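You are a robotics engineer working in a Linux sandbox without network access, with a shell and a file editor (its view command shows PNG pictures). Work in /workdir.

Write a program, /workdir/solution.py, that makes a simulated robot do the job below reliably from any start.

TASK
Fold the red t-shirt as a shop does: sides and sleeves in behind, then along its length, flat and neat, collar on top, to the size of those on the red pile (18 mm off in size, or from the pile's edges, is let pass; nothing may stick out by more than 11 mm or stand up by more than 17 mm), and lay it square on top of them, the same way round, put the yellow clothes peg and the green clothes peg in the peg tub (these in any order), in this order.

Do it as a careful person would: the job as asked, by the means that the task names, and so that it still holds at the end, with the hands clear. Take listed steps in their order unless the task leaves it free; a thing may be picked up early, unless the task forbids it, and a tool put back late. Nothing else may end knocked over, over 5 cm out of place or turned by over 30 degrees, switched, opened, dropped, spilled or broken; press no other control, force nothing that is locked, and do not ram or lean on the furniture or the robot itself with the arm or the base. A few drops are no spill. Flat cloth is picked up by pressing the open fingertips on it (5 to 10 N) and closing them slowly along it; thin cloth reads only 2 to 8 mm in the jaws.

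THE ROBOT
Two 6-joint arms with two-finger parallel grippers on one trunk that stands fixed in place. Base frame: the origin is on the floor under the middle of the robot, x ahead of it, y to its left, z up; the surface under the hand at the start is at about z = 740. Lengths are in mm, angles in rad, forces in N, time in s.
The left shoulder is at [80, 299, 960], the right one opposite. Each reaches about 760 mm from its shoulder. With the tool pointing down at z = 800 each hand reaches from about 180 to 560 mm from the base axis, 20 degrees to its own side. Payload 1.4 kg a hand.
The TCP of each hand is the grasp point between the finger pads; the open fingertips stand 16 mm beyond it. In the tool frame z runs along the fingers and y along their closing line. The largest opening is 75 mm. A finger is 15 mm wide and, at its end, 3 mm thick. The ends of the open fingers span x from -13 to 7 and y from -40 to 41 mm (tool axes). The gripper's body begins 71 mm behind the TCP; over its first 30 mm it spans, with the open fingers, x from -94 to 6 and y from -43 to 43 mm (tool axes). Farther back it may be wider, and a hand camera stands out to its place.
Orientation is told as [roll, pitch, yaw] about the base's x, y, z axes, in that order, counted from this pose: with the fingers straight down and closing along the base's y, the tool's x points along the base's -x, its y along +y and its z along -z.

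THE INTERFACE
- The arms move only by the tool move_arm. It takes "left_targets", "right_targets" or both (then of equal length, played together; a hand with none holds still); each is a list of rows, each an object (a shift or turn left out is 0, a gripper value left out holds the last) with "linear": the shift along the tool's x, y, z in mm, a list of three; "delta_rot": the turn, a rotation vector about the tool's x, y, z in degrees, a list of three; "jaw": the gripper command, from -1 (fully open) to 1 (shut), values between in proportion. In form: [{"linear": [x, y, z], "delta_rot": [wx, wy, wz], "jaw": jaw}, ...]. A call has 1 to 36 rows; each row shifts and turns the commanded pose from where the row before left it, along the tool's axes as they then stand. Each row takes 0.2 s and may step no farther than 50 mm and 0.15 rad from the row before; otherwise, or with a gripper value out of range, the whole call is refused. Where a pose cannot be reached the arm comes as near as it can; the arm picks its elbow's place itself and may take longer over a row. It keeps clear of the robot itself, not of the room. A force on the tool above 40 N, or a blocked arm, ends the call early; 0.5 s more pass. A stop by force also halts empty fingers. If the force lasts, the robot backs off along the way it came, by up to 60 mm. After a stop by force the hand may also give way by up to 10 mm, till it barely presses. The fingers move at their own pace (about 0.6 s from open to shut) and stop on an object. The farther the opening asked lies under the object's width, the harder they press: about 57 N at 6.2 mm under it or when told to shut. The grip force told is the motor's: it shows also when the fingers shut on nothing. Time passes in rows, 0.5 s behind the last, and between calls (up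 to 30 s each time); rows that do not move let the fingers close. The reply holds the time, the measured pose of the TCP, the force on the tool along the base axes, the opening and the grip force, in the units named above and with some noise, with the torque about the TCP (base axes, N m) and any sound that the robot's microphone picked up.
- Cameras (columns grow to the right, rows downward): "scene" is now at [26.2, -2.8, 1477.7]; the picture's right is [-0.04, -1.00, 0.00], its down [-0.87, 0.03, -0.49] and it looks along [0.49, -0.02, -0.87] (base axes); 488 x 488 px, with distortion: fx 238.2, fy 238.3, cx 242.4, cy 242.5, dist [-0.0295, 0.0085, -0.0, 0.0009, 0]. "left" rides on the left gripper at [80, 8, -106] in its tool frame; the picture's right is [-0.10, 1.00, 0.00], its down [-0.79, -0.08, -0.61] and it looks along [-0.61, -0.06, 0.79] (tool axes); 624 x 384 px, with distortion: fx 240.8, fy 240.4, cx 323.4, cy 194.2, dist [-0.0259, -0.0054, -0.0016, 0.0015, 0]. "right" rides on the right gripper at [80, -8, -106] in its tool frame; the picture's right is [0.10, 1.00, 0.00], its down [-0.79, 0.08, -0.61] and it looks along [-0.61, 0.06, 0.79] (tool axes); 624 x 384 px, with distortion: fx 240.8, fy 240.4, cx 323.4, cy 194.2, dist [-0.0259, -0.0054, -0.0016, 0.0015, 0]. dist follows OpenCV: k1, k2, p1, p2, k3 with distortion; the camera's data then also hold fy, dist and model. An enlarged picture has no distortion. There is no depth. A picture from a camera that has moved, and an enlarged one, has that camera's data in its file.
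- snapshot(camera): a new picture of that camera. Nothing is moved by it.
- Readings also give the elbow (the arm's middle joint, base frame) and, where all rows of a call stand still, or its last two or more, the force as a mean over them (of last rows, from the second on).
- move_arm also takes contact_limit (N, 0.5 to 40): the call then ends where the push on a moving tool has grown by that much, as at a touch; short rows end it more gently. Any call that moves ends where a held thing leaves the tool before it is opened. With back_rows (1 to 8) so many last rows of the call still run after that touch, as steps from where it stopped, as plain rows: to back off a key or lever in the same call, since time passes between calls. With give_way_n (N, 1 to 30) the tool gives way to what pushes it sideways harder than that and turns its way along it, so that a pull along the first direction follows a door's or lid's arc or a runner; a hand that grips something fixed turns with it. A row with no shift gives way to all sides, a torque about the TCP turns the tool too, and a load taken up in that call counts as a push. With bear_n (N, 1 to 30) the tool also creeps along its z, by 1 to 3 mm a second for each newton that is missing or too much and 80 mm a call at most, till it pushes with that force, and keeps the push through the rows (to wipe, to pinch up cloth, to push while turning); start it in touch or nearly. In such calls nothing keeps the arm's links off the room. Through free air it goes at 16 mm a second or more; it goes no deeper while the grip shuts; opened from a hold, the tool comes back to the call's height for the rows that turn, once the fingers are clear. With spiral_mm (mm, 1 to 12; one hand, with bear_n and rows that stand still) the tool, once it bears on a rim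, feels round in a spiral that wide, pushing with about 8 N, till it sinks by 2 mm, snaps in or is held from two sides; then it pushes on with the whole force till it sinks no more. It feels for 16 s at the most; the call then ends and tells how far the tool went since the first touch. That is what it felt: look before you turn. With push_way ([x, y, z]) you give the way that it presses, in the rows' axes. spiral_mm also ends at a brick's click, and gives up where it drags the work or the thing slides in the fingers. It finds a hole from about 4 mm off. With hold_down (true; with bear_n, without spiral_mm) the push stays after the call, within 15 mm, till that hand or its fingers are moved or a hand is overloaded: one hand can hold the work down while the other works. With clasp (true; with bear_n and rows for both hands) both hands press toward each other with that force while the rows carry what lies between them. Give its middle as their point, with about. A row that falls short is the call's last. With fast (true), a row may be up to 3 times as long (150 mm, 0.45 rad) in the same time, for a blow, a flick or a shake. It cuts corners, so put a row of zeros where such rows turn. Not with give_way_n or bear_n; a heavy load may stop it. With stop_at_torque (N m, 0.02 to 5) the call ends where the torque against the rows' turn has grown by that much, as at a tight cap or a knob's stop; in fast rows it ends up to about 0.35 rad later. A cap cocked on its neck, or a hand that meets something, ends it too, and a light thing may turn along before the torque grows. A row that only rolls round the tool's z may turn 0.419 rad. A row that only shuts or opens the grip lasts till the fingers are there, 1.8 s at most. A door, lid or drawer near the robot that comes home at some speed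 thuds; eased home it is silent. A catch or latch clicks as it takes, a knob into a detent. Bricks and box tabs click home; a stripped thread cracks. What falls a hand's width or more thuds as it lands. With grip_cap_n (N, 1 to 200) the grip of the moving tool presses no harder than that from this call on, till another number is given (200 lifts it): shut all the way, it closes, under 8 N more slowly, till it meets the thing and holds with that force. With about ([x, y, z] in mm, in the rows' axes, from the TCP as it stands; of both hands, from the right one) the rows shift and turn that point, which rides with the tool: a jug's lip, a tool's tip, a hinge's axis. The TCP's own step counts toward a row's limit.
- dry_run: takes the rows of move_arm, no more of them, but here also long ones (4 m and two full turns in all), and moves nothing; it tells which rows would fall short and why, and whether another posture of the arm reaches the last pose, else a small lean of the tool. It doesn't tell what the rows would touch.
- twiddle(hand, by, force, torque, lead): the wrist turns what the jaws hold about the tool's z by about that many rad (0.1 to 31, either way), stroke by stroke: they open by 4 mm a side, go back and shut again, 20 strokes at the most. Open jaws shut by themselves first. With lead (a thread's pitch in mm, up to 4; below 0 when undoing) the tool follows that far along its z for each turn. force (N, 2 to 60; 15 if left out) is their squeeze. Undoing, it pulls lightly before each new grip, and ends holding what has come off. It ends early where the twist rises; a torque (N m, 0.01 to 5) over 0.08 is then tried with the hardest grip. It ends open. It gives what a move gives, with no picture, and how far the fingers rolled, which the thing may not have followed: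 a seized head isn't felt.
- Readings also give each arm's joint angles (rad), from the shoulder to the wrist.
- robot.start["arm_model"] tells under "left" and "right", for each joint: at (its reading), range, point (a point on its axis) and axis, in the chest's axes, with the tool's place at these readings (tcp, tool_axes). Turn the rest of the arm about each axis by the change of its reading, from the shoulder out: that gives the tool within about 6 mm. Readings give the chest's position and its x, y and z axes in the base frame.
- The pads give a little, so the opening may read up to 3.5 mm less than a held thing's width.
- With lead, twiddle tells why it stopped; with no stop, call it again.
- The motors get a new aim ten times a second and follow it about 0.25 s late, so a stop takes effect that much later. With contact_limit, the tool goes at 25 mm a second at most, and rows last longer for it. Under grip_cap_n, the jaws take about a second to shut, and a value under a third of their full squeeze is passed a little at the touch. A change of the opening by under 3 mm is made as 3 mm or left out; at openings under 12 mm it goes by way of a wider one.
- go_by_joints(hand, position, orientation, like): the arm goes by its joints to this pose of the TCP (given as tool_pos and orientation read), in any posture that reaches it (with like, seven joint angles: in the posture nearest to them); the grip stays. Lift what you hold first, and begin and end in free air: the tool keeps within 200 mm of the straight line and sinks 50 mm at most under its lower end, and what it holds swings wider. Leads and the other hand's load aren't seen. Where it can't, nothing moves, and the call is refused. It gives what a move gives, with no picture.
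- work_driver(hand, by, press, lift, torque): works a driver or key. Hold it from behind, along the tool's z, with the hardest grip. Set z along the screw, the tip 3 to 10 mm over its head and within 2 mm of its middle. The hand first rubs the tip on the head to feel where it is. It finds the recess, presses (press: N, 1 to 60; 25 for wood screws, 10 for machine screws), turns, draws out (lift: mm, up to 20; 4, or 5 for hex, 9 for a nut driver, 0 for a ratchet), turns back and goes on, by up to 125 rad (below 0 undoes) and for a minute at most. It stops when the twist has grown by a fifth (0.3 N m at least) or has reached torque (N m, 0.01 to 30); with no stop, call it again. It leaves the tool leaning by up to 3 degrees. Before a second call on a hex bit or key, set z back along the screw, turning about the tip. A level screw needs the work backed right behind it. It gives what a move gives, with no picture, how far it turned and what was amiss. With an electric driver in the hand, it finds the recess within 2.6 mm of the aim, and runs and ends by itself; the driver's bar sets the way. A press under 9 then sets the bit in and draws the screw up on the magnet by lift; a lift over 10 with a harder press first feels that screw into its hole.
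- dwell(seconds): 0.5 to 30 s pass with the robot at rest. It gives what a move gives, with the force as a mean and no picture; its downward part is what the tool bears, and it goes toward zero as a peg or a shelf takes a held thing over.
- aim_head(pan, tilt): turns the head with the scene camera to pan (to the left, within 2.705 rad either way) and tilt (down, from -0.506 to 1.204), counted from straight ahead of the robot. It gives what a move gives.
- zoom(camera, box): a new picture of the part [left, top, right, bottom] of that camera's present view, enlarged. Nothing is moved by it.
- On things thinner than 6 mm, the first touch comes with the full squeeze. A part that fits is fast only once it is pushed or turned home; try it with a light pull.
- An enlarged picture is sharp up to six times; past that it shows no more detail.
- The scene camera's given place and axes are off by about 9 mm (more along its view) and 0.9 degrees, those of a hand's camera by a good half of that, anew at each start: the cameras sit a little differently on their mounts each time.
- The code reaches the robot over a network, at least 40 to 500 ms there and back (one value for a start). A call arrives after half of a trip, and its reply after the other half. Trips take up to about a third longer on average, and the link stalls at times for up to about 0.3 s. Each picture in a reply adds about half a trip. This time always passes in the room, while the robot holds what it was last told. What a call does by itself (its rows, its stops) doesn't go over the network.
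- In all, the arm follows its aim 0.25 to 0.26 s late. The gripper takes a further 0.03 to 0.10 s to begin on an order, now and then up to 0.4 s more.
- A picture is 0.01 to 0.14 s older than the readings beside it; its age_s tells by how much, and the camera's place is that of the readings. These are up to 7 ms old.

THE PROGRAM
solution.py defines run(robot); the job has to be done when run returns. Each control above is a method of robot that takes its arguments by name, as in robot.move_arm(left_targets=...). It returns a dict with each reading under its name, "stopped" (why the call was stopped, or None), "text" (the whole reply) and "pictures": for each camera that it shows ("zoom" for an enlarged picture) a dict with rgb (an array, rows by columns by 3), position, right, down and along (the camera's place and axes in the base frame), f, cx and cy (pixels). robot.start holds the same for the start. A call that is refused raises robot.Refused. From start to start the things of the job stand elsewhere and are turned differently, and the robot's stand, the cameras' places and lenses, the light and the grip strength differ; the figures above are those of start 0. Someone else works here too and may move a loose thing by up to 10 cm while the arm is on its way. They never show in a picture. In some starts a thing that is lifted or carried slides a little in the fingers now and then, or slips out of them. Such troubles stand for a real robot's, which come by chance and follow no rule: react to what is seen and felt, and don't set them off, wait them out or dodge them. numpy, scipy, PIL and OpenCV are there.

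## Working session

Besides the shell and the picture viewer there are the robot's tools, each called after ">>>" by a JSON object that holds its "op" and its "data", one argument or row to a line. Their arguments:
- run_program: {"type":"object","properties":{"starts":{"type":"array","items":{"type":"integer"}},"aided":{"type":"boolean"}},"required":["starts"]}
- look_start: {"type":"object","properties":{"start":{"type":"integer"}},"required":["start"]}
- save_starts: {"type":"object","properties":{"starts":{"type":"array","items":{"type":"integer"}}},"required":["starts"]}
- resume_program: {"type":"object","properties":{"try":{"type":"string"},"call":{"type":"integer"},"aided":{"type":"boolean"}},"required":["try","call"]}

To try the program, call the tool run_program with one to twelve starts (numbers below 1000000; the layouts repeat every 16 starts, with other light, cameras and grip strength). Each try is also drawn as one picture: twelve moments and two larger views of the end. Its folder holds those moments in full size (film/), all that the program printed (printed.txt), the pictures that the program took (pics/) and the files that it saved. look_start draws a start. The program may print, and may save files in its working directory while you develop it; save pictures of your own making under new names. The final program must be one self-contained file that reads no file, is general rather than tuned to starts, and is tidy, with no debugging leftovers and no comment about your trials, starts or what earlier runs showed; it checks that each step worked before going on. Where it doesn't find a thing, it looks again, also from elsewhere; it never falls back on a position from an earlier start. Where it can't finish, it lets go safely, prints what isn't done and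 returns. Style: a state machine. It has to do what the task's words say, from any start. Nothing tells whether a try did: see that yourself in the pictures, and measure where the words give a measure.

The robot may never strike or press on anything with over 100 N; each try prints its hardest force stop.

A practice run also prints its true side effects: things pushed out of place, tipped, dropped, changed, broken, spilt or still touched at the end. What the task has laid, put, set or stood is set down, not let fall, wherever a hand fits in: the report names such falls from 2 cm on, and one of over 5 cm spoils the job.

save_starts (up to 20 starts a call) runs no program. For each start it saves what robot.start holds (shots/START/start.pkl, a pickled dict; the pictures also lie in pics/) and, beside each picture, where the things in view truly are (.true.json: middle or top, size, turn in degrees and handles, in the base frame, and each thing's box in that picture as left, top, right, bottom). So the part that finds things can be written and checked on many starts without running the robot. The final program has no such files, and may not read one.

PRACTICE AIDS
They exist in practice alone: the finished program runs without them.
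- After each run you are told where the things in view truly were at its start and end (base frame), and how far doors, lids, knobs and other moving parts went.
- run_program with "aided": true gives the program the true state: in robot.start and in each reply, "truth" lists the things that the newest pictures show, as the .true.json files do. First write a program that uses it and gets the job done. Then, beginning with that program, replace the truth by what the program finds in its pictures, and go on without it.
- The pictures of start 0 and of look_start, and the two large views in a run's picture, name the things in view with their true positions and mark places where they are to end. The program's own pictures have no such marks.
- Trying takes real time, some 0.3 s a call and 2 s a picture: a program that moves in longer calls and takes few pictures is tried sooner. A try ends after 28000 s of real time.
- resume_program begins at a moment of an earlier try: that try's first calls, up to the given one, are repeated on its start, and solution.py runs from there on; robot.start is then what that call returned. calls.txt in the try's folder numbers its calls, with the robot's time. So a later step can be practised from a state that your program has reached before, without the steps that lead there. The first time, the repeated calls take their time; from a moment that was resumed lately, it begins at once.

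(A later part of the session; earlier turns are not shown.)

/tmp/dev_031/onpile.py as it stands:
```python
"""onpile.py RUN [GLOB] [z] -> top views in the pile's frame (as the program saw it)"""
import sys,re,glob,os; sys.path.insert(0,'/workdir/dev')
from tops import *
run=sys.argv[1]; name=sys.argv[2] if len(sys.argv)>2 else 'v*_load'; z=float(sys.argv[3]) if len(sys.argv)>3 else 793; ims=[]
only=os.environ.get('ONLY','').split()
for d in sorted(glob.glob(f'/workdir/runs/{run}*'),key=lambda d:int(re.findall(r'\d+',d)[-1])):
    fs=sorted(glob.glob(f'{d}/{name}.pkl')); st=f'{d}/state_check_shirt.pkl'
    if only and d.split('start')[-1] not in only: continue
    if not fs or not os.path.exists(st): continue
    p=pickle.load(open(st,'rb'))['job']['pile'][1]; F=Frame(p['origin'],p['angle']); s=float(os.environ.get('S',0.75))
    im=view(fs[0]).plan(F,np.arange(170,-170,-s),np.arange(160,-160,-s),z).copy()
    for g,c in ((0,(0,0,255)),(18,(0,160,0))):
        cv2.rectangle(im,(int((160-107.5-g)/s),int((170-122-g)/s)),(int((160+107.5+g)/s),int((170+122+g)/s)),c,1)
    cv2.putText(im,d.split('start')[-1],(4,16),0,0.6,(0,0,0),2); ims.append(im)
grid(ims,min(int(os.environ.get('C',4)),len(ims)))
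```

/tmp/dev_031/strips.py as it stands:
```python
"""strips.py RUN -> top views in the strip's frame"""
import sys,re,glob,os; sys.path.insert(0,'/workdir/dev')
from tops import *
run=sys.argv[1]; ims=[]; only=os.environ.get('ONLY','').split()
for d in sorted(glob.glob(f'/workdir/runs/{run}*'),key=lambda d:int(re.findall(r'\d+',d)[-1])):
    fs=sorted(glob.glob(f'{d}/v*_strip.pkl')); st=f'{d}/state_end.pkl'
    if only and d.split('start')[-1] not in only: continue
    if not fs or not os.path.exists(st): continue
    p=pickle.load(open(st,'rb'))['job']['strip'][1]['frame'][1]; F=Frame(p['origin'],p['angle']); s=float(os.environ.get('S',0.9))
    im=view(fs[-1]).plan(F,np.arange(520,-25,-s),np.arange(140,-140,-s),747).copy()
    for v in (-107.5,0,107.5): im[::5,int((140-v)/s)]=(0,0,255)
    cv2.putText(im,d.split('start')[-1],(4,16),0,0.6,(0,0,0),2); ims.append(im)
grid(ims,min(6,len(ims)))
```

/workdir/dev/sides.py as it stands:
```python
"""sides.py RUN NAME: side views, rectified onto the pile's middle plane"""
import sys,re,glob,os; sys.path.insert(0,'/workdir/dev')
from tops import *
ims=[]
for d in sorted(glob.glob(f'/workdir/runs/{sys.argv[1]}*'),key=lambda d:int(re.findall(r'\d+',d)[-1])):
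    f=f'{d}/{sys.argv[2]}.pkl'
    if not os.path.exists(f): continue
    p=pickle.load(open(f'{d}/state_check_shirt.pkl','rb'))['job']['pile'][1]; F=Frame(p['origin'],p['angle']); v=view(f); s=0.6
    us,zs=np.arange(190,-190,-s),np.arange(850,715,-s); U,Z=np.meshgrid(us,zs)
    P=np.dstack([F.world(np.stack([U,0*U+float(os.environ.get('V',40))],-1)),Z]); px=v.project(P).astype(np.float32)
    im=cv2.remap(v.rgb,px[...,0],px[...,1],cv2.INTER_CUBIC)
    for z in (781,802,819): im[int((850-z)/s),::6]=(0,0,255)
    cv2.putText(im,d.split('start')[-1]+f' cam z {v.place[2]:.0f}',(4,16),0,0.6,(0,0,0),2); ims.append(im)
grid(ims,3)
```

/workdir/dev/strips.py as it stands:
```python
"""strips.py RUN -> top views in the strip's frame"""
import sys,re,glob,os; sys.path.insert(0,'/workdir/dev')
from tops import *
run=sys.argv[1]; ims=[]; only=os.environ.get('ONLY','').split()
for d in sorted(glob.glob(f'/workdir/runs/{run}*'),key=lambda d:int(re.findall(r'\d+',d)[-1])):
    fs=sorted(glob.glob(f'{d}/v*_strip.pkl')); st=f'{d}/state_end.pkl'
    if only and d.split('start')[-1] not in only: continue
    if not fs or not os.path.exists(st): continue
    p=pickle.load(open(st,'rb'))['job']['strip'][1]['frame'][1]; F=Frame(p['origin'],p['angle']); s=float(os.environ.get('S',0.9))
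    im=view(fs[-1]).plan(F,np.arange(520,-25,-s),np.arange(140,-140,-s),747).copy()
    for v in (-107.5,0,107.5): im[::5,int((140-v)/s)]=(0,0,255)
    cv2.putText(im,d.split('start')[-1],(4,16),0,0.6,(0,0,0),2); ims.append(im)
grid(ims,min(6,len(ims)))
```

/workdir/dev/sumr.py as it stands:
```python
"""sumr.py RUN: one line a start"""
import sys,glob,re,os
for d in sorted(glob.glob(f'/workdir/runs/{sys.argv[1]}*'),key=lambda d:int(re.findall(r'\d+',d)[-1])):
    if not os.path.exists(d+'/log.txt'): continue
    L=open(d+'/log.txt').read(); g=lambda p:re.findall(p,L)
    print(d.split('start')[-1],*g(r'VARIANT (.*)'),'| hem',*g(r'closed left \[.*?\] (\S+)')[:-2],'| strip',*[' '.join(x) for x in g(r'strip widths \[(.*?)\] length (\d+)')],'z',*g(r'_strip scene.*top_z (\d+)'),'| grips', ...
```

```bash
cd /workdir; cat dev/f2_see.py dev/f3_hands.py
```

```text
# ---------------------------------------------------------------- finding things

TUB, PEG, PILE = (135.0, 100.0), (80.0, 23.0), (244.0, 215.0)
TUB_FLOOR, TUB_RIM, PILE_TOP = TABLE + 4, TABLE + 40, TABLE + 41
PEGS = ("green", "yellow")
GRID, CELL = Frame((120, -950), 0), 1.5
COLOURS = {
    "yellow": lambda r, g, b: (b < 0.58 * g) & (g > 0.6 * r) & (g < 1.05 * r) & (r > 45),
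    "green": lambda r, g, b: (g > 1.12 * r + 2) & (g > 1.1 * b) & (g > 30),
    "blue": lambda r, g, b: (b > 1.35 * r) & (b > 1.1 * g) & (b > 30),
}

# A shirt of the pile from above, about its middle: the collar end, the print and the lettering.
PILE_MARKS = Outline([
    np.array([[60, 103], [80, 105], [89, 100], [94, 91], [110, 91], [114, 25], [110, 24], [108, -26], [116, -46],
              [106, -56], [103, -89], [100, -95], [93, -95], [88, -105], [60, -106]], float),
    np.array([[-3, 44.5], [-82.5, 40], [-83.5, -37.5], [-2.5, -35]]),
    np.array([[-95.5, 60], [-125, 60], [-125, -54], [-96, -54]]),
], lambda u, v: (u > 62) | ((u < 0) & (u > -98)))
PILE_PRINT, PILE_LEVEL = np.array([-43.0, 3.0]), PILE_TOP - 9


def rim(frame, size):
    """Points round a rectangle centred on a frame."""
    return Outline([frame.world(rectangle(*size))]).points[::6]


def table_plan(view, z):
    return view.plan(GRID, np.arange(0, 750, CELL), np.arange(0, 1550, CELL), z)


def contours(mask):
    """The outlines of a mask's patches on the table plan, the largest first."""
    found = cv2.findContours(mask.astype(np.uint8), cv2.RETR_EXTERNAL, cv2.CHAIN_APPROX_NONE)[0]
    return [GRID.world(line[:, 0, ::-1] * CELL) for line in sorted(found, key=cv2.contourArea, reverse=True)]


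def patches(view, colour, z):
    """The patches of a colour on the level z: the frame, size and outline of each, and the share of red round it.

    What lies outside the picture counts as red.
    """
    plan = table_plan(view, z)
    red = is_red(plan) | ~plan.any(axis=2)
    mask = cv2.morphologyEx(COLOURS[colour](*channels(plan)).astype(np.uint8), cv2.MORPH_CLOSE,
                            cv2.getStructuringElement(cv2.MORPH_ELLIPSE, (9, 9)))
    for points in contours(cv2.morphologyEx(mask, cv2.MORPH_OPEN, np.ones((2, 2))))[:12]:
        centre, size, angle = cv2.minAreaRect(points.astype(np.float32))
        frame, size = Frame(centre, np.radians(angle) + (size[1] > size[0]) * np.pi / 2), np.sort(size)[::-1] + CELL
        around = np.clip(GRID.local(rim(frame, size + 16)) / CELL, 0, np.array(red.shape) - 1).astype(int)
        yield frame, size, red[tuple(around.T)].mean(), points


def find_peg(view, colour):
    """The place of a peg, with u along it, or None."""
    for frame, (length, width), red, points in patches(view, colour, TABLE + 9):
        steep = np.linalg.norm(frame.origin - view.place[:2]) < 2.5 * (view.place[2] - TABLE)
        if steep and 68 < length < 108 and 12 < width < 44 and (colour != "yellow" or red < 0.35):
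            moments = cv2.moments(points.astype(np.float32))
            return Frame(frame.origin, np.arctan2(2 * moments["mu11"], moments["mu20"] - moments["mu02"]) / 2)
    return None


def find_tub(view):
    """The place of the tub, with u along it, or None. The sides away from the camera show the bare rim."""
    for frame, size, _, _ in patches(view, "blue", TUB_RIM):
        for turned, extents in ((0, size), (np.pi / 2, size[::-1])):
            box, extra = Frame(frame.origin, frame.angle + turned), extents - TUB
            camera = box.local(view.place)
            wall = np.maximum(np.abs(camera) - np.divide(TUB, 2), 0) * 40 / (view.place[2] - TABLE)
            if (extra > -14).all() and (extra < wall + 12).all():
                return Frame(box.world(-np.sign(camera) * np.clip(extra, 0, wall) / 2), box.angle)
    return None


def find_prints(view, z):
    """The places of the shirts' square prints on the level z."""
    return [frame for frame, size, red, _ in patches(view, "yellow", z) if size[0] < 110 and size[1] > 62 and red > 0.5]


def find_print(view, z, guess):
    """The print near a guess, with the direction of its sides that is nearest to the guess's, or None."""
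    for frame in find_prints(view, z):
        if distance(frame, guess) < 140:
            return Frame(frame.origin, guess.angle + wrap(4 * (frame.angle - guess.angle)) / 4)
    return None


def fit_pattern(view, outline, guess, reach=80, turns=0.6, z=CLOTH):
    """The frame, near a guess, in which the cloth's edges lie on an outline; and the share of that which is seen."""
    cell, centre = 3.0, outline.points.mean(axis=0)
    half = int(np.linalg.norm(outline.points - centre, axis=1).max() / cell) + 6
    span = np.arange(-half - int(reach / cell), half + int(reach / cell) + 1) * cell
    plan = view.plan(Frame(guess.world(centre), 0), span, span, z)
    red = is_red(plan)
    signs = (red * 1.0 - (~red & (plan[..., 0] > 90))).astype(np.float32)
    best = (-np.inf, guess)
    for angle in guess.angle + np.arange(-turns, turns + 0.01, 0.04):
        weights = np.zeros((2 * half + 1,) * 2, np.float32)
        for gap in (-12, -8, -4, 4, 8, 12):
            cells = np.round(Frame((0, 0), angle).world(outline.points - centre + gap * outline.normals) / cell)
            weights[tuple(cells.astype(int).T + half)] = np.sign(gap)
        _, score, _, (col, row) = cv2.minMaxLoc(cv2.matchTemplate(signs, weights, cv2.TM_CCORR))
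        middle = guess.world(centre) + span[[row + half, col + half]]
        best = max(best, (score / np.abs(weights).sum(), Frame(middle - Frame((0, 0), angle).world(centre), angle)),
                   key=lambda fit: fit[0])
    frame, pixels = best[1], red_edges(view.rgb)
    if len(pixels) < 30:
        return frame, 0.0
    edges = view.onto(pixels, z)
    tree, marks, normals = cKDTree(edges), outline.points[::3], outline.normals[::3]
    for scale in (4, 3, 3, 2, 2, 2):
        gap, nearest = tree.query(frame.world(marks))
        errors = dot(frame.local(edges[nearest]) - marks, normals)
        slopes = np.c_[normals, marks[:, 0] * normals[:, 1] - marks[:, 1] * normals[:, 0]]
        weighted = slopes.T / ((1.5 * scale) ** 2 + gap ** 2) * (gap < 5 * scale)
        change = np.linalg.solve(weighted @ slopes + 1e-6 * np.eye(3), weighted @ errors)
        frame = Frame(frame.world(change[:2]), frame.angle + change[2])
    return frame, float(np.mean(gap < 5))


def find_flat_shirt(view):
    """The place of the spread shirt (origin in the middle of the hem, u toward the collar), or None."""
    cell, reach = 6.0, 60
    xs, ys = np.arange(-100, 1100, cell), np.arange(-1000, 700, cell)
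    red = is_red(view.plan(Frame((0, 0), 0), xs, ys, CLOTH)).astype(np.float32)
    best = (0.0, None)
    for angle in np.radians(np.arange(-180, 180, 4)):
        shape = np.zeros((2 * reach + 1,) * 2, np.float32)
        corners = Frame((0, 0), angle).world(SHIRT - [250, 0]) / cell + reach
        cv2.fillPoly(shape, [np.round(corners[:, ::-1]).astype(np.int32)], 1.0)
        weights = 1.5 * shape - 0.5 * cv2.dilate(shape, np.ones((9, 9)))
        _, score, _, (col, row) = cv2.minMaxLoc(cv2.matchTemplate(red, weights, cv2.TM_CCORR))
        middle = np.array([xs[row + reach], ys[col + reach]])
        best = max(best, (score / shape.sum(), Frame(middle - 250 * heading(angle), angle)), key=lambda b: b[0])
    return best[1] if best[0] > 0.7 else None


def find_pile(view, shirt):
    """The place of the pile's top shirt (origin in its middle, u toward the collar), or None."""
    for mark in find_prints(view, PILE_LEVEL):
        if abs(shirt.local(mark.origin)[1]) > 130:
            frame, share = fit_pattern(view, PILE_MARKS, Frame(mark.origin - PILE_PRINT, 0), 60, 0.8, PILE_LEVEL)
            log('pile share', round(share, 2))  # DEV
            if share > 0.6:
                return frame
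    return None


def cloth_outline(view, z, pile=None):
    """Points round the largest red patch on the level z, leaving out the pile if its place is given."""
    red = is_red(table_plan(view, z)).astype(np.uint8)
    if pile is not None:
        box = [at(corner, level) for corner in pile.world(rectangle(*np.add(PILE, 12))) for level in (TABLE, PILE_TOP)]
        cells = np.round(GRID.local(view.onto(view.project(box), z)) / CELL).astype(np.int32)
        cv2.fillConvexPoly(red, cv2.convexHull(cells[:, ::-1].copy()), 0)
    red = cv2.morphologyEx(red, cv2.MORPH_OPEN, np.ones((3, 3)))
    found = contours(cv2.morphologyEx(red, cv2.MORPH_CLOSE, np.ones((3, 3))))
    if not found:
        raise Trouble("the shirt is not in view")
    return found[0]


def border(points, start, end, sign):
    """The straight line v = offset + slope * u along one side of an outline, between two values of u."""
    us = np.arange(start, end, 6.0)
    near = np.abs(points[:, 0] - us[:, None]) < 3
    seen = near.any(axis=1)
    if seen.sum() < 5:
        raise Trouble("an edge of the shirt is not in view")
    us, vs = us[seen], sign * np.where(near, sign * points[:, 1], -np.inf).max(axis=1)[seen]
    weights = np.ones(len(us))
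    for _ in range(10):
        slope, offset = np.polyfit(us, vs, 1, w=weights)
        weights = (1 + ((vs - offset - slope * us) / 3) ** 2) ** -0.5
    return np.array([offset, slope])


class Strip:
    """The shirt with its sides folded in. Its frame lies in the middle of the hem, with u toward the collar."""

    def __init__(self, outline, guess):
        left, right = (border(guess.local(outline), 30, 440, sign) for sign in SIGNS)
        offset, slope = (left + right) / 2
        frame = guess.place(Frame((0, offset), np.arctan(slope)))
        self.frame = frame.place(Frame((border(frame.local(outline)[:, ::-1], -85, 85, -1)[0], 0), 0))
        self.outline = self.frame.local(outline)
        self.length = self.outline[:, 0].max()
        self.widths = np.array([(left - right) @ [1, u] for u in (30, 440)])

    def edges(self, u):
        """The v of the left and the right edge."""
        return np.array([border(self.outline, u - 45, u + 45, sign) @ [1, u] for sign in SIGNS])


# ---------------------------------------------------------------- pinching, holding and sliding

PINCH_FORCE = 7.0
RIDGE_THICKNESS = 2.3   # a ridge of one layer reads more than this in the jaws, a single sheet less


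def pinch_poses(arm, spots, yaw, pitch=0.0, z=CLOTH, skew=0.6):
    """Poses for a pinch that the arm's reach and the base plate allow, those nearest to a wanted one first.

    spots holds places on the table, the better ones first; each pose comes with the index of its place.
    """
    choices = np.array(list(product(range(len(spots)), np.arange(-skew, skew + 0.01, 0.1), np.arange(-0.5, 0.88, 0.05))))
    for index, turned, tip in choices[np.argsort(np.sum(((choices - [0, 0, pitch]) / [3, 0.3, 0.35]) ** 2, axis=1))]:
        point, tool = at(spots[int(index)], z + 7 * abs(np.sin(tip))), attitude(yaw + turned, tip)
        q = arm.solve((point + 35 * UP, tool))
        q = q if q is None else arm.solve((point + at(6 * heading(arm.outward(point)), 0), tool))
        if q is not None:
            push = arm.give(q, -1.15 * PINCH_FORCE * UP)
            if arm.clears_plate(q + push + arm.friction(q) * np.clip(push / 0.003, -1, 1)):
                yield int(index), (point, tool)


def pinch(body, poses, opening, force):
    """Presses the open fingertips on the cloth, closes them along it and lifts a little."""
    body.travel({s: (point + 35 * UP, tool) for s, (point, tool) in poses.items()}, dict.fromkeys(poses, opening))
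    for s, (p, t) in poses.items(): log('pinch', s, p, np.degrees(facing(t)))  # DEV
    heights = [24, 14, 7, 2] + [0] * 11
    forces = force * np.r_[0, 0, 0, 0, 0.3, 0.6, np.linspace(0.85, 1.15, 9)]
    widths = np.r_[[opening] * 6, np.linspace(opening, 0, 7), 0, 0]
    tracks = {}
    for side, (point, tool) in poses.items():
        arm = body.arms[side]
        angles = [arm.reach((point + height * UP, tool), 0.3) for height in heights]
        tracks[side] = [q + arm.give(q, -push * UP) for q, push in zip(angles, forces)]
    body.run(tracks, dict.fromkeys(poses, widths), settle=False)
    for s in poses: log('closed', s, body.arms[s].pose()[0] - poses[s][0], body.arms[s].width, body.arms[s].force)  # DEV
    body.follow({s: [(point + height * UP, tool) for height in (0, 8, 16)] for s, (point, tool) in poses.items()})


def pinch_up(body, side, spots, yaw, skew=0.6):
    """Pinches up flat cloth at the first of some spots that the hand can get at, and returns that spot's index."""
    arm, misses = body.arms[side], 0
    for index, pose in islice(pinch_poses(arm, spots, yaw, skew=skew), 14):
        try:
            pinch(body, {side: pose}, 38 + 8 * misses, PINCH_FORCE + misses)
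        except Barred:
            continue
        if arm.holds(RIDGE_THICKNESS if misses < 2 else 1):
            return index
        body.grip([side], 38)
        misses += 1
        if misses == 3:
            raise Trouble(f"the {side} hand's pinch takes no cloth")
    raise Barred(f"the {side} hand cannot get at the shirt")


def withdraw(body, sides, opening=22.0):
    """Opens the fingers and draws them back along themselves."""
    body.grip(sides, opening)
    paths = {}
    for side in sides:
        point, tool = body.arms[side].goal()
        paths[side] = [(point - tool[:, 2] * back + rise * UP, tool)
                       for back, rise in ((10, 0), (22, 2), (30, 15), (30, 45), (30, 75))]
    body.follow(paths)


def carry(body, paths):
    """Takes the cloth along paths with both hands, and checks that they still have it."""
    body.follow(paths)
    err(body, *SIDES)  # DEV
    if not all(arm.holds() for arm in body.arms.values()):
        raise Trouble("the shirt slipped out of a hand")


class Hold:
    """Both hands' grips on a line across the shirt; the frame lies in the middle of that line.

    A knot is the frame's x, y, z and angle, and how far the fingers tip toward the collar and toward each other.
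    """

    def __init__(self, body, frame):
        goals = {side: arm.goal() for side, arm in body.arms.items()}
        self.body = body
        self.grips = {s: frame.local(goals[s][0]) + [0, sign * SPREAD] for s, sign in zip(SIDES, SIGNS)}
        self.tools = {s: spun(goals[s][1], -frame.angle) for s in SIDES}
        self.knot = [*frame.origin, np.mean([goals[s][0][2] for s in SIDES]), frame.angle, 0, 0]

    def move(self, knots, step):
        """Goes through knots; where an arm is barred, the fingers trail less."""
        for ease in (0, 0.15, 0.3):
            paths = {s: [] for s in SIDES}
            for x, y, z, angle, trail, inward in resample([self.knot, *knots], step):
                for s, sign in zip(SIDES, SIGNS):
                    tool = spun(tipped(self.tools[s], [trail - ease, -sign * inward]), angle)
                    paths[s].append((at(Frame((x, y), angle).world(self.grips[s]), z), tool))
            try:
                carry(self.body, paths)
            except Barred:
                log('barred', ease)  # DEV
                continue
            self.knot = knots[-1]
            return
        raise Barred("the hands cannot carry the shirt there")

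    def release(self):
        """Opens the fingers and takes them off the fold sideways."""
        self.body.grip(SIDES, 30)
        across, paths = Frame((0, 0), self.knot[3]).axes[1], {}
        for side, sign in zip(SIDES, SIGNS):
            point, tool = self.body.arms[side].goal()
            paths[side] = [(point + at(sign * out * across, rise), tool)
                           for out, rise in ((10, 3), (22, 8), (34, 18), (42, 45), (42, 80))]
        self.body.follow(paths)


def slide(body, start, end, z, force):
    """Presses the right hand's open fingertips on a stack and slides it from one frame to another.

    The soft arm is commanded ahead by the pull that this takes; where it still falls short, it pulls harder.
    """
    arm = body.arms["right"]
    farthest = max(start, end, key=lambda frame: arm.range_to(frame.origin))
    short = max(0, arm.range_to(farthest.origin) - 560)
    grip = farthest.local(farthest.origin - short * heading(arm.outward(farthest.origin)))
    knots = np.array([[*frame.world(grip), z, frame.angle] for frame in (start, end)])
    yaw = np.average([arm.outward(knot) - knot[3] for knot in knots],
                     weights=[max(arm.range_to(knot) - 450, 20) for knot in knots])
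    way, pull = unit(knots[1, :2] - knots[0, :2]), 0.3 * (force + 3.5)
    knots[1, :2] += 4 * way

    def pose(knot):
        return knot[:3], attitude(yaw + knot[3], np.clip((arm.range_to(knot) - 470) / 230, 0, 0.6))

    def pressed(pose, pull=0.0):
        q = arm.reach(pose, 0.5)
        return q + arm.give(q, at(pull * way, -force))

    def above(pose, heights):
        return [arm.reach((pose[0] + height * UP, pose[1]), 0.5) for height in heights]

    first = pose(knots[0])
    body.travel({"right": (first[0] + 70 * UP, first[1])}, {"right": 70})
    body.run({"right": above(first, (40, 20, 8)) + [pressed(first)] * 2}, settle=False)
    goal = (arm.pose()[0] + knots[1, :3] - knots[0, :3])[:2]
    log('pressed', arm.pose()[0] - first[0], arm.force)  # DEV
    path = [pressed(pose(knot), pull) for knot in resample(knots, 16)]
    body.run({"right": [pressed(first, share * pull) for share in (0.4, 0.8)] + path}, settle=False)
    for _ in range(3):
        miss = (goal - arm.pose()[0][:2]) @ way
        log('drag miss', goal - arm.pose()[0][:2], round(pull, 1), arm.force)  # DEV
        if miss < 5:
            break
        pull += min(miss, 12) / 9
        body.run({"right": [pressed(pose(knots[1]), pull)] * 2}, settle=False)
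    log('drag end', goal - arm.pose()[0][:2], arm.force)  # DEV
    body.run({"right": [pressed(arm.pose())] + above(arm.pose(), (0, 10, 30, 70))})


def peg_pose(arm, frame, z, pitch):
    """The pose that holds a peg lying at a frame on the level z, and how far it is from an easy one."""
    options = []
    for yaw in (frame.angle, frame.angle + np.pi):
        twist = abs(wrap(yaw - arm.outward(frame.origin)))
        point, tool = at(frame.origin, z + 6 * abs(np.sin(pitch))), attitude(yaw, pitch)
        q = arm.solve((point - [8, 0, 2], tool), 0.55) if twist < 2.0 else None
        if q is not None and arm.solve((point + 70 * UP, arm.pose(q)[1]), 0.3) is not None:
            options.append((stride((point, tool), arm.pose(q))[1] + 0.05 * twist, (point, arm.pose(q)[1])))
    return min(options, key=lambda option: option[0], default=(np.inf, None))
```

```bash
cd /workdir; cat dev/o_cyc.py; echo -------; cat dev/o_base.py; echo -------; cat dev/o_var.py; echo ------; cat dev/o_plain.py; cat dev/mk.py
```

```text
def aligned(tool, inside, way):
    axis = cross(tool @ inside, way)
    return turn(axis * np.arcsin(np.linalg.norm(axis)) / (np.linalg.norm(axis) + 1e-9)) @ tool
def cycle(self, kind):
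    body, lane, span, middle = self.body, self.lane, np.ptp(self.grips), self.grips.mean()
    starts = {side: arm.goal() for side, arm in body.arms.items()}
    line = starts["right"][0] - starts["left"][0]
    taut, along = span + TAUT, at(heading(lane.angle), 0)
    turn_at, height, run = STRIP_WIDTH / 2 - 7 - TRAVEL, HEIGHT, 230.0
    TOPZ, SLOPE = 416, 0.07
    top = at(lane.world([middle, turn_at + run]), TABLE + TOPZ)
    def hands(left, right, neutral):
        tool = attitude(lane.angle, *left)
        if neutral: tool = aligned(tool, self.ridge, along)
        return {"left": (top, tool), "right": (top, attitude(lane.angle + right[0], *right[1:]))}
    def sweep(count, first, last, place):
        paths = {side: [] for side in SIDES}
        for t in fractions(count):
            centre, direction, length = place(t)
            for side, sign in zip(SIDES, SIGNS):
                paths[side].append((centre - sign * length / 2 * unit(direction), blend(first[side], last[side], t)[1]))
        carry(body, paths)
    def lift(t):
        early, centre = min(1, 2 * t), starts["left"][0] + line / 2
        direction = at(heading(bearing(line) + t * wrap(lane.angle - bearing(line))), (1 - early) * line[2] / span + early * SLOPE)
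        return (centre + (top - centre) * [t, t, min(1, 1.3 * t)], direction, np.interp(t, [0, 1], [np.linalg.norm(line), taut]))
    # out of the right hand, out of the left hand, height
    if kind in 'AC': K = [(230, 230, TOPZ), (215, 215, 395), (195, 195, 382), (115, 115, 325), (0, 0, height)]
    else: K = [(230, 230, TOPZ), (225, 230, 395), (210, 220, 382), (125, 165, 325), (65, 110, 275), (15, 40, 232), (-55, -55, height), (-20, -20, height), (0, 0, height)]
    rows = resample(K, 34)
    def lay_side(t):
        r, l, z = rows[int(round(t * len(rows))) - 1]
        return at(lane.world([middle, turn_at + (r + l) / 2]), TABLE + z), at(heading(lane.angle + (r - l) / taut), SLOPE * np.clip((z - 290) / 105, 0, 1)), taut
    def lay_front(t):
        z = TABLE + 13 + (1 - t) * (height - 13) + 10 * np.sin(np.pi * t)
        return at(lane.world([middle, turn_at + t * TRAVEL]), z), along, np.interp(t, [0.8, 1], [taut, span + 5])
    high, low = hands((0, -0.7), (0.3, 0.5), kind != 'A'), hands((-0.1, -0.95), (0.15, 0.5), kind != 'A')
    sweep(15, starts, high, lift)
    sweep(len(rows), high, low, lay_side)
    sweep(13, low, hands((-0.4, -0.3), (0.3, 0.55, -0.2), False), lay_front)
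def fold_sides(self):
    for i, kind in enumerate(self.order):
        cycle(self, kind)
        save_view(f'cyc{i}{kind}', self.eyes.close_up(self.lane.world(rectangle(500, 260) + [250, 0])))
        t = self.body.robot.seen.get('red t-shirt')
        if t and 'own_corners' in t:
            f = lambda p: np.r_[self.lane.local(self.shirt0.world(self.true0.local(np.array(p)))), p[2]].round().astype(int).tolist()
            log('CYCLE', i, kind, [f(p) for p in t['own_corners']], f(t['neck']) if t.get('neck') else None)
    withdraw(self.body, SIDES)
    self.see_strip()
Job.fold_sides = fold_sides
ORDER = [2, 4, 5, 12, 8, 1, 0, 6, 14, 9, 7, 3, 10, 11, 13, 15]
def setup(job):
    v = ORDER.index(job.lay) if job.lay in ORDER else 0
    job.order = ['ACE', 'CEA', 'EAC', 'AEC', 'CAE', 'ECA'][v % 6]
    globals().update(INWARD=[0.3, 0.42][v % 2], LIFT=['roll', 'straight'][v // 2 % 2])
    STATES['check_shirt'] = (1, None, None)
    log('VARIANT', job.lay, job.order, INWARD, LIFT)
def top(job, name):
    t = job.body.robot.seen.get('red t-shirt'); log('TOP', name, t and t['top_z'])
def after(job, state):
    if state == 'check_shirt':
        log('TRUTH', job.body.robot.seen.get('red t-shirt'), job.body.robot.piles)
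        try:
            job.body.travel({'left': (at(job.pile.world([0, 190]), 850), attitude(job.pile.angle - np.pi / 2 + 0.15, 1.15))})
            save_view('side1', job.eyes.hand_view('left'))
        except Barred as e: log('side barred', e)
-------


# ================================================================ DEV
import pickle, time, base64, zlib, traceback
np.set_printoptions(precision=1, suppress=True, linewidth=200)
LOGF = open('log.txt', 'a'); JOB = []; COUNT = [0]
def log(*a):
    print(*a, file=LOGF, flush=True)
class Spy:
    def __init__(self, robot):
        self._r = robot; self.start = robot.start; self.Refused = robot.Refused; self.n = 0; self.t = robot.start.get('time_s', 0); self.seen = {}; self.piles = {}; self.note(robot.start.get('truth'))
    def note(self, truth):
        for t in truth or []:
            old = self.seen.get(t['name'])
            if old and 'peg' in t['name'] and 'centre' in t and np.linalg.norm(np.subtract(old['centre'], t['centre'])) > 4: log('      moved', t['name'], old['centre'], t['centre'], t.get('yaw'), t.get('tilt'))
            self.seen[t['name']] = t
            if 'folded' in t['name']: self.piles[t['centre'][2] > 760] = t
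    def __getattr__(self, name):
        f = getattr(self._r, name)
        def g(**k):
            r = f(**k); self.n += 1
            if name == 'dry_run' and 'every row' in r['text']: return r
            rows = max([len(v) for kk, v in k.items() if kk.endswith('targets')] + [0])
            opts = {kk: v for kk, v in k.items() if not kk.endswith('targets')}
            t = r.get('time_s', self.t); self.t = t
            extra = [l for l in r['text'].split('\n') if not l.startswith(('left_', 'right_', 'left joints', 'right joints', 'chest', 'head', 'time_s', 'truth'))]
            st = ''
            if 'left_width' in r and name in ('move_arm', 'dwell', 'go_by_joints'):
                st = ' '.join(f"{s[0]}:w{r[s+'_width']} F{r[s+'_wrist_force']}" for s in SIDES if s + '_targets' in k or name != 'move_arm')
            log(f"  #{self.n} t={t} {name} {rows or ''} {opts or ''} {st} {r['stopped'] or ''} {' | '.join(extra)[:300] if name not in ('snapshot','zoom') else ''}")
            self.note(r.get('truth'))
            return r
        return g
def save_view(name, v):
    cv2.imwrite(name + '.jpg', v.rgb[:, :, ::-1], [cv2.IMWRITE_JPEG_QUALITY, 93]); pickle.dump(vars(v), open(name + '.pkl', 'wb'))
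def err(body, *sides):
    for side in sides:
        a = body.arms[side]; p, R = a.pose(); g, G = a.goal()
        log(f"{side} at {p} err {p-g} w {a.width} tool z {R[:,2]*100}")
def true_frame(job, t, turn=0):
    T0 = job.true0; S = getattr(job, 'shirt0', None) or job.shirt or T0
    return S.place(T0.relate(Frame(t['centre'], np.radians(t['yaw'] + turn))))
def seen(name, view, found):
    job = JOB[0]; R = job.body.robot; COUNT[0] += 1; tag = f"v{COUNT[0]:02d}_{name.replace(' ', '_')}"; save_view(tag, view); s = ''
    t = R.piles.get(True) if name == 'pile' else R.seen.get({'tub': 'peg tub'}.get(name, name.replace(' peg', ' clothes peg')))
    if t and found is not None and 'yaw' in t and job.true0:
        e = true_frame(job, t, 90 * (name == 'pile')).relate(found); s = f"ERR {e.origin} {np.degrees(wrap(2 * e.angle) / 2):.1f}"
    if name in ('strip', 'load') and 'red t-shirt' in R.seen and job.true0:
        t = R.seen['red t-shirt']; F = found if name == 'strip' else job.pile; f = lambda p: np.r_[F.local(job.shirt0.world(job.true0.local(np.array(p)))), p[2]].round().astype(int).tolist()
        s = f"top_z {t['top_z']} neck {f(t['neck']) if t.get('neck') else None} own {[f(p) for p in t.get('own_corners', [])]}"
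    if name == 'pile': s += ' ' + str([(p['centre'][:2], p['yaw']) for k, p in sorted(R.piles.items(), reverse=True)])
    log('seen', tag, 'scene' if view.place[2] > 1400 else 'hand', None if found is None else f"{found.origin} {np.degrees(found.angle):.1f}", s)
def shot(job, name, hands=(), box=((190, 90), (700, 90), (190, -400), (700, -400))):
    save_view(name, job.eyes.close_up(np.array(box), 20))
    for s in hands: save_view(name + s, job.eyes.hand_view(s))
    t = job.body.robot.seen.get('red t-shirt')
    if t: log(name, 'truth', 'top', t['top_z'], 'neck', t.get('neck'), 'own', np.array(t.get('own_corners', 0)).astype(int).tolist())
def pack(v):
    if isinstance(v, (Frame, Strip, Hold)): return ('@' + type(v).__name__, {k: pack(x) for k, x in vars(v).items() if k != 'body'})
    return {k: pack(x) for k, x in v.items()} if isinstance(v, dict) else v
def unpack(v, body):
    if isinstance(v, tuple) and len(v) == 2 and isinstance(v[0], str) and v[0][0] == '@':
        o = object.__new__(globals()[v[0][1:]]); vars(o).update(unpack(v[1], body))
        if v[0] == '@Hold': o.body = body
        return o
    return {k: unpack(x, body) for k, x in v.items()} if isinstance(v, dict) else v
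def mark(job, name):
    state = dict(arms={s: dict(vars(a)) for s, a in job.body.arms.items()}, eyes=(job.eyes.shift, job.eyes.spin), n=job.body.robot.n,
                 job=pack({k: v for k, v in vars(job).items() if k not in ('body', 'eyes', 'left', 'right')}))
    pickle.dump(state, open('state_' + name + '.pkl', 'wb')); log('=====', name, job.body.robot.n, job.body.robot.t, 'wall', int(time.time()) % 100000)
HEMS = [(197,-104),(188,-188),(248,-257),(234,-245),(234,-295),(264,-282),(184,-245),(200,-200),(234,-95),(194,-100),(184,-245),(234,-245),(284,-195),(234,-245),(192,-98),(256,-90)]
def layout_of(robot):
    T = {t['name']: t for t in robot.start.get('truth') or []}
    if not T: return -1
    C = np.array(T['red t-shirt']['own_corners'])[:2, :2].mean(0)
    c = [i for i, h in enumerate(HEMS) if np.linalg.norm(C - h) < 3]
    if set(c) == {9, 14}: return min(c, key=lambda i: np.linalg.norm(C - HEMS[i]))
    if len(c) > 1:
        g = T['green clothes peg']['centre'][0] if 'green clothes peg' in T else 0
        c = [{342: 3, 269: 11, 379: 13, 281: 6, 301: 10}[min((342, 269, 379, 281, 301), key=lambda v: abs(v - g))]]
    return c[0] if c else -1
def run(robot):
    robot = Spy(robot); job = Job(robot); JOB[:] = [job]; state, failures = 'calibrate', 0; job.true0 = None; job.lay = -1
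    if robot.start['time_s'] < 1:
        t = robot.seen.get('red t-shirt'); job.lay = layout_of(robot)
        if t: hem = np.array(t['own_corners'])[:2, :2].mean(0); job.true0 = Frame(hem, bearing(np.array(t['neck'][:2]) - hem))
    else:
        saved = min(SAVED, key=lambda s: sum(np.abs(s['arms'][h]['joints'] - np.array(robot.start[h + '_joint angles'])[JOINTS]).sum() for h in SIDES))
        for h in SIDES: vars(job.body.arms[h]).update(saved['arms'][h])
        job.eyes.shift, job.eyes.spin = saved['eyes']; robot.n = saved['n']; vars(job).update(unpack(saved['job'], job.body)); state = saved['step']; job.eyes.scene()
    setup(job)
    while state:
        tries, following, fallback = STATES[state]
        try:
            mark(job, state); getattr(job, state)()
            if state == 'calibrate': job.shirt0 = job.shirt
            after(job, state)
            state, failures = following, 0
        except (Trouble, robot.Refused) as trouble:
            print(f"{state}: {str(trouble)[:150]}"); log('TROUBLE', state, trouble); log(traceback.format_exc()[-600:]); save_view('trouble_' + state, job.eyes.scene())
            job.let_go()
            state, failures = (state, failures + 1) if failures + 1 < tries else (fallback, 0)
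    mark(job, 'end'); job.let_go()
    print('t', robot.t, 'undone', list(job.undone))
def after(job, state): pass
def hook(*a): pass
-------

ORDER = [2, 4, 5, 12, 8, 1, 10, 11, 13, 14, 0, 3, 6, 7, 9, 15]
def setup(job):
    v = ORDER.index(job.lay) if job.lay in ORDER else 0
    a, b, c = [(1,0,0),(0,1,1),(1,1,0),(0,0,1),(1,0,1),(1,1,1),(0,0,0),(0,1,0),(1,0,1),(1,1,0),(0,1,1),(0,0,0)][v % 12]
    globals().update(TAUT=[12, 24][a], HEIGHT=[215, 218][b], TRAVEL=[228, 240][b], LIFT=['roll', 'straight'][c], SPREAD=[3.0, 7.0][(a + b + c) % 2])
    log('VARIANT', job.lay, 'taut', TAUT, 'travel', TRAVEL, LIFT, 'spread', SPREAD)
def top(job, name):
    t = job.body.robot.seen.get('red t-shirt'); log('TOP', name, t and t['top_z'])
def side(job, name):
    try:
        yaw = job.pile.angle - np.pi / 2
        job.body.travel({'left': (at(job.pile.world([0, 190]), 850), attitude(yaw + 0.15, 1.15))})
        save_view(name, job.eyes.hand_view('left')); top(job, name)
    except Barred as e: log('side barred', e)
def pat(job):
    body, arm = job.body, job.right
    for v in (-50, 50):
        point, tool = at(job.pile.world([-100, v]), PILE_TOP + 8), attitude(job.pile.angle, -0.2)
        body.travel({'right': (point + 70 * UP, tool)}, {'right': 70})
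        q = arm.reach((point, tool), 0.5); q = q + arm.give(q, -6 * UP)
        up = [arm.reach((point + h * UP, tool), 0.5) for h in (45, 25, 10)]
        body.run({'right': up + [q, q, q] + up[::-1] + [arm.reach((point + 70 * UP, tool), 0.5)]})
def after(job, state):
    if state == 'check_shirt':
        log('TRUTH', job.body.robot.seen.get('red t-shirt'), job.body.robot.piles)
        side(job, 'side1')
        if job.lay % 2 == 0:
            pat(job); job.park(['right']); save_view('side2', job.eyes.hand_view('left')); job.eyes.scene(); top(job, 'patted')
        job.park(['left'])
    if state == 'return_pile':
        v = job.eyes.look_at('right', at(job.pile.origin, 790), 260); save_view('close', v)
        log('FINAL', job.body.robot.seen.get('red t-shirt'), job.body.robot.piles); top(job, 'end')
------
def setup(job): pass
"""mk.py [OVERLAY [RUN STEP]...] : solution.py from the parts; without an overlay the final form"""
import sys,glob,pickle,base64,zlib,os,re
D='/workdir/dev/'
text=''.join(open(D+p+'.py').read() for p in ('f1_core','f2_see','f3_hands','f4_job'))
if len(sys.argv)<2:
    text=''.join(l for l in text.splitlines(True) if not l.rstrip().endswith('# DEV'))
else:
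    S=[]
    for run,step in zip(sys.argv[2::2],sys.argv[3::2]):
        out=[]
        for d in sorted(glob.glob(f'/workdir/runs/{run}*'),key=lambda d:int(re.findall(r'\d+',d)[-1])):
            f=f'{d}/state_{step}.pkl'
            if not os.path.exists(f): continue
            s=pickle.load(open(f,'rb')); s['step']=step
            moves=[int(l.split()[0]) for l in open(d+'/calls.txt') if l.split()[-1] in('move_arm','dwell','aim_head') and int(l.split()[0])<=s['n']]
            s['n']=moves[-1]; S.append(s); out.append(f"{os.path.basename(d)}:{s['n']}")
        print(step,*out)
    text+=open(D+'o_base.py').read()+f"\nSAVED = pickle.loads(zlib.decompress(base64.b64decode({base64.b64encode(zlib.compress(pickle.dumps(S)))!r})))\n"+open(D+sys.argv[1]+'.py').read()
open('/workdir/solution.py','w').write(text)
```

```bash
cd /workdir; sed -n 355,415p dev/f1_core.py; python3 dev/sumr.py 033; cd dev; python3 strips.py 033; cp /tmp/a.png /tmp/strips.png; python3 onpile.py 033; cp /tmp/a.png /tmp/onpile.png; python3 sides.py 033 side1; cp /tmp/a.png /tmp/sides.png
```

```text
                raise Trouble(verdict)
            reply = self.take(self.robot.move_arm(**targets, **options))
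            for s in tracks:
                self.arms[s].command = reached[s][min(first + 36, total) - 1]
                if widths and s in widths:
                    self.arms[s].opening = widths[s][-1]
            if reply["stopped"] or "out of reach" in reply["text"]:
                for s in tracks:
                    self.arms[s].rest()
                raise Trouble(reply["stopped"] or "a hand could not go all the way")
        return reply

    def run(self, tracks, widths=None, settle=True, **options):
        """Runs joint tracks, each joint commanded ahead by its friction for as long as it turns."""
        commands = {}
        for side, track in tracks.items():
            arm = self.arms[side]
            steps = np.diff([arm.joints] + list(track), axis=0)
            commands[side] = [q + arm.friction(q) * np.clip(step / 0.003, -1, 1) for q, step in zip(track, steps)]
            commands[side] += [commands[side][-1], track[-1]] if settle else [track[-1]]
        reply = self.send(commands, {s: list(w) + [w[-1]] * 2 for s, w in (widths or {}).items()}, **options)
        for side, track in tracks.items():
            self.arms[side].aim = track[-1]
        return reply

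    def follow(self, paths, widths=None, yield_by=1.8, **options):
        """Takes the fingertips through poses, one a row. Where a pose is out of reach, the attitude gives."""
        tracks = {s: [self.arms[s].reach(pose, yield_by) for pose in paths[s]] for s in paths}
        return self.run(tracks, widths, **options)

    def glide(self, goals, step=25.0, widths=None, **options):
        """Straight lines to poses."""
        starts = {side: self.arms[side].goal() for side in goals}
        strides = [stride(starts[side], goals[side]) for side in goals]
        count = int(max(max(length / step, angle / 0.09) for length, angle in strides)) + 1
        paths = {s: [blend(starts[s], goals[s], (i + 1) / count) for i in range(count)] for s in goals}
        return self.follow(paths, {s: [w] * count for s, w in (widths or {}).items()}, **options)

    def travel(self, goals, widths=None, **options):
        """Goes through free air by the joints, arching where the hand would dip on the way."""
        ends, count = {}, 1
        for side, goal in goals.items():
            arm = self.arms[side]
            ends[side] = arm.reach(goal, 1.0)
            length, angle = stride(arm.goal(), goal)
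            count = max(count, int(max(length / 38, angle / 0.11, np.abs(ends[side] - arm.aim).max() / 0.12)) + 1)
        tracks = {}
        for side, goal in goals.items():
            arm, tracks[side] = self.arms[side], []
            floor = min(arm.goal()[0][2], goal[0][2])
            for i in range(1, count + 1):
                q = arm.aim + (ends[side] - arm.aim) * i / count
                point, tool = arm.pose(q)
                raised = arm.solve((at(point, floor), tool), 1.0) if point[2] < floor - 3 else None
                tracks[side].append(q if raised is None else raised)
        return self.run(tracks, {s: [w] * count for s, w in (widths or {}).items()}, **options)

    def grip(self, sides, opening, **options):
        """Sets the opening of some hands and leaves the arms as they are."""
        for side in sides:
            self.arms[side].opening = opening
48 0 ACE 0.3 straight | hem 5.3 | strip 204.1 196.4 492 z 762 | grips 4.9, 7.0 6.5, 6.6 | top 823 |
49 1 ECA 0.42 roll | hem 3.0 | strip 198.5 200.8 491 z 763 | grips 6.5, 5.8 6.5, 6.8 | top 815 |
50 2 ACE 0.3 roll | hem 5.2 | strip 212.5 199.2 491 z 760 | grips 6.6, 5.2 7.0, 6.6 | top 818 | check_shirt the shirt's front does not s
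51 3 ECA 0.42 straight | hem 5.1 | strip 199.  201.6 488 z 766 | grips 6.3, 6.6 8.4, 7.8 | top 823 |
53 5 EAC 0.3 straight | hem 2.6 | strip 209.7 195.5 489 z 765 | grips 5.1, 5.1 6.4, 8.0 | top 821 |
54 6 CEA 0.42 straight | hem 5.0 | strip 196.7 202.6 494 z 760 | grips 6.8, 5.8 6.8, 6.5 | top 816 |
55 7 CAE 0.3 straight | hem 4.8 | strip 210.7 204.4 492 z 760 | grips 6.5, 5.0 6.7, 6.5 | top 816 |
56 8 CAE 0.3 roll | hem 3.2 | strip 224.5 212.6 489 z 766 | grips 6.3, 5.5 6.7, 6.3 | top 814 |
57 9 AEC 0.42 roll | hem | strip z | grips | top | fold_sides left hand would fall short: r
60 12 AEC 0.42 straight | hem 3.0 | strip 199.  186.8 490 z 766 | grips 6.3, 8.1 8.1, 8.4 | top 817 |
62 14 EAC 0.3 roll | hem 3.1 | strip 197.8 209.3 488 z 765 | grips 6.4, 6.4 6.7, 6.7 | top 818 |
68 4 CEA 0.42 roll | hem 2.4 | strip 195.8 228.3 503 z 770 | grips 4.2, 5.6 6.3, 7.0 | top 829 |
```

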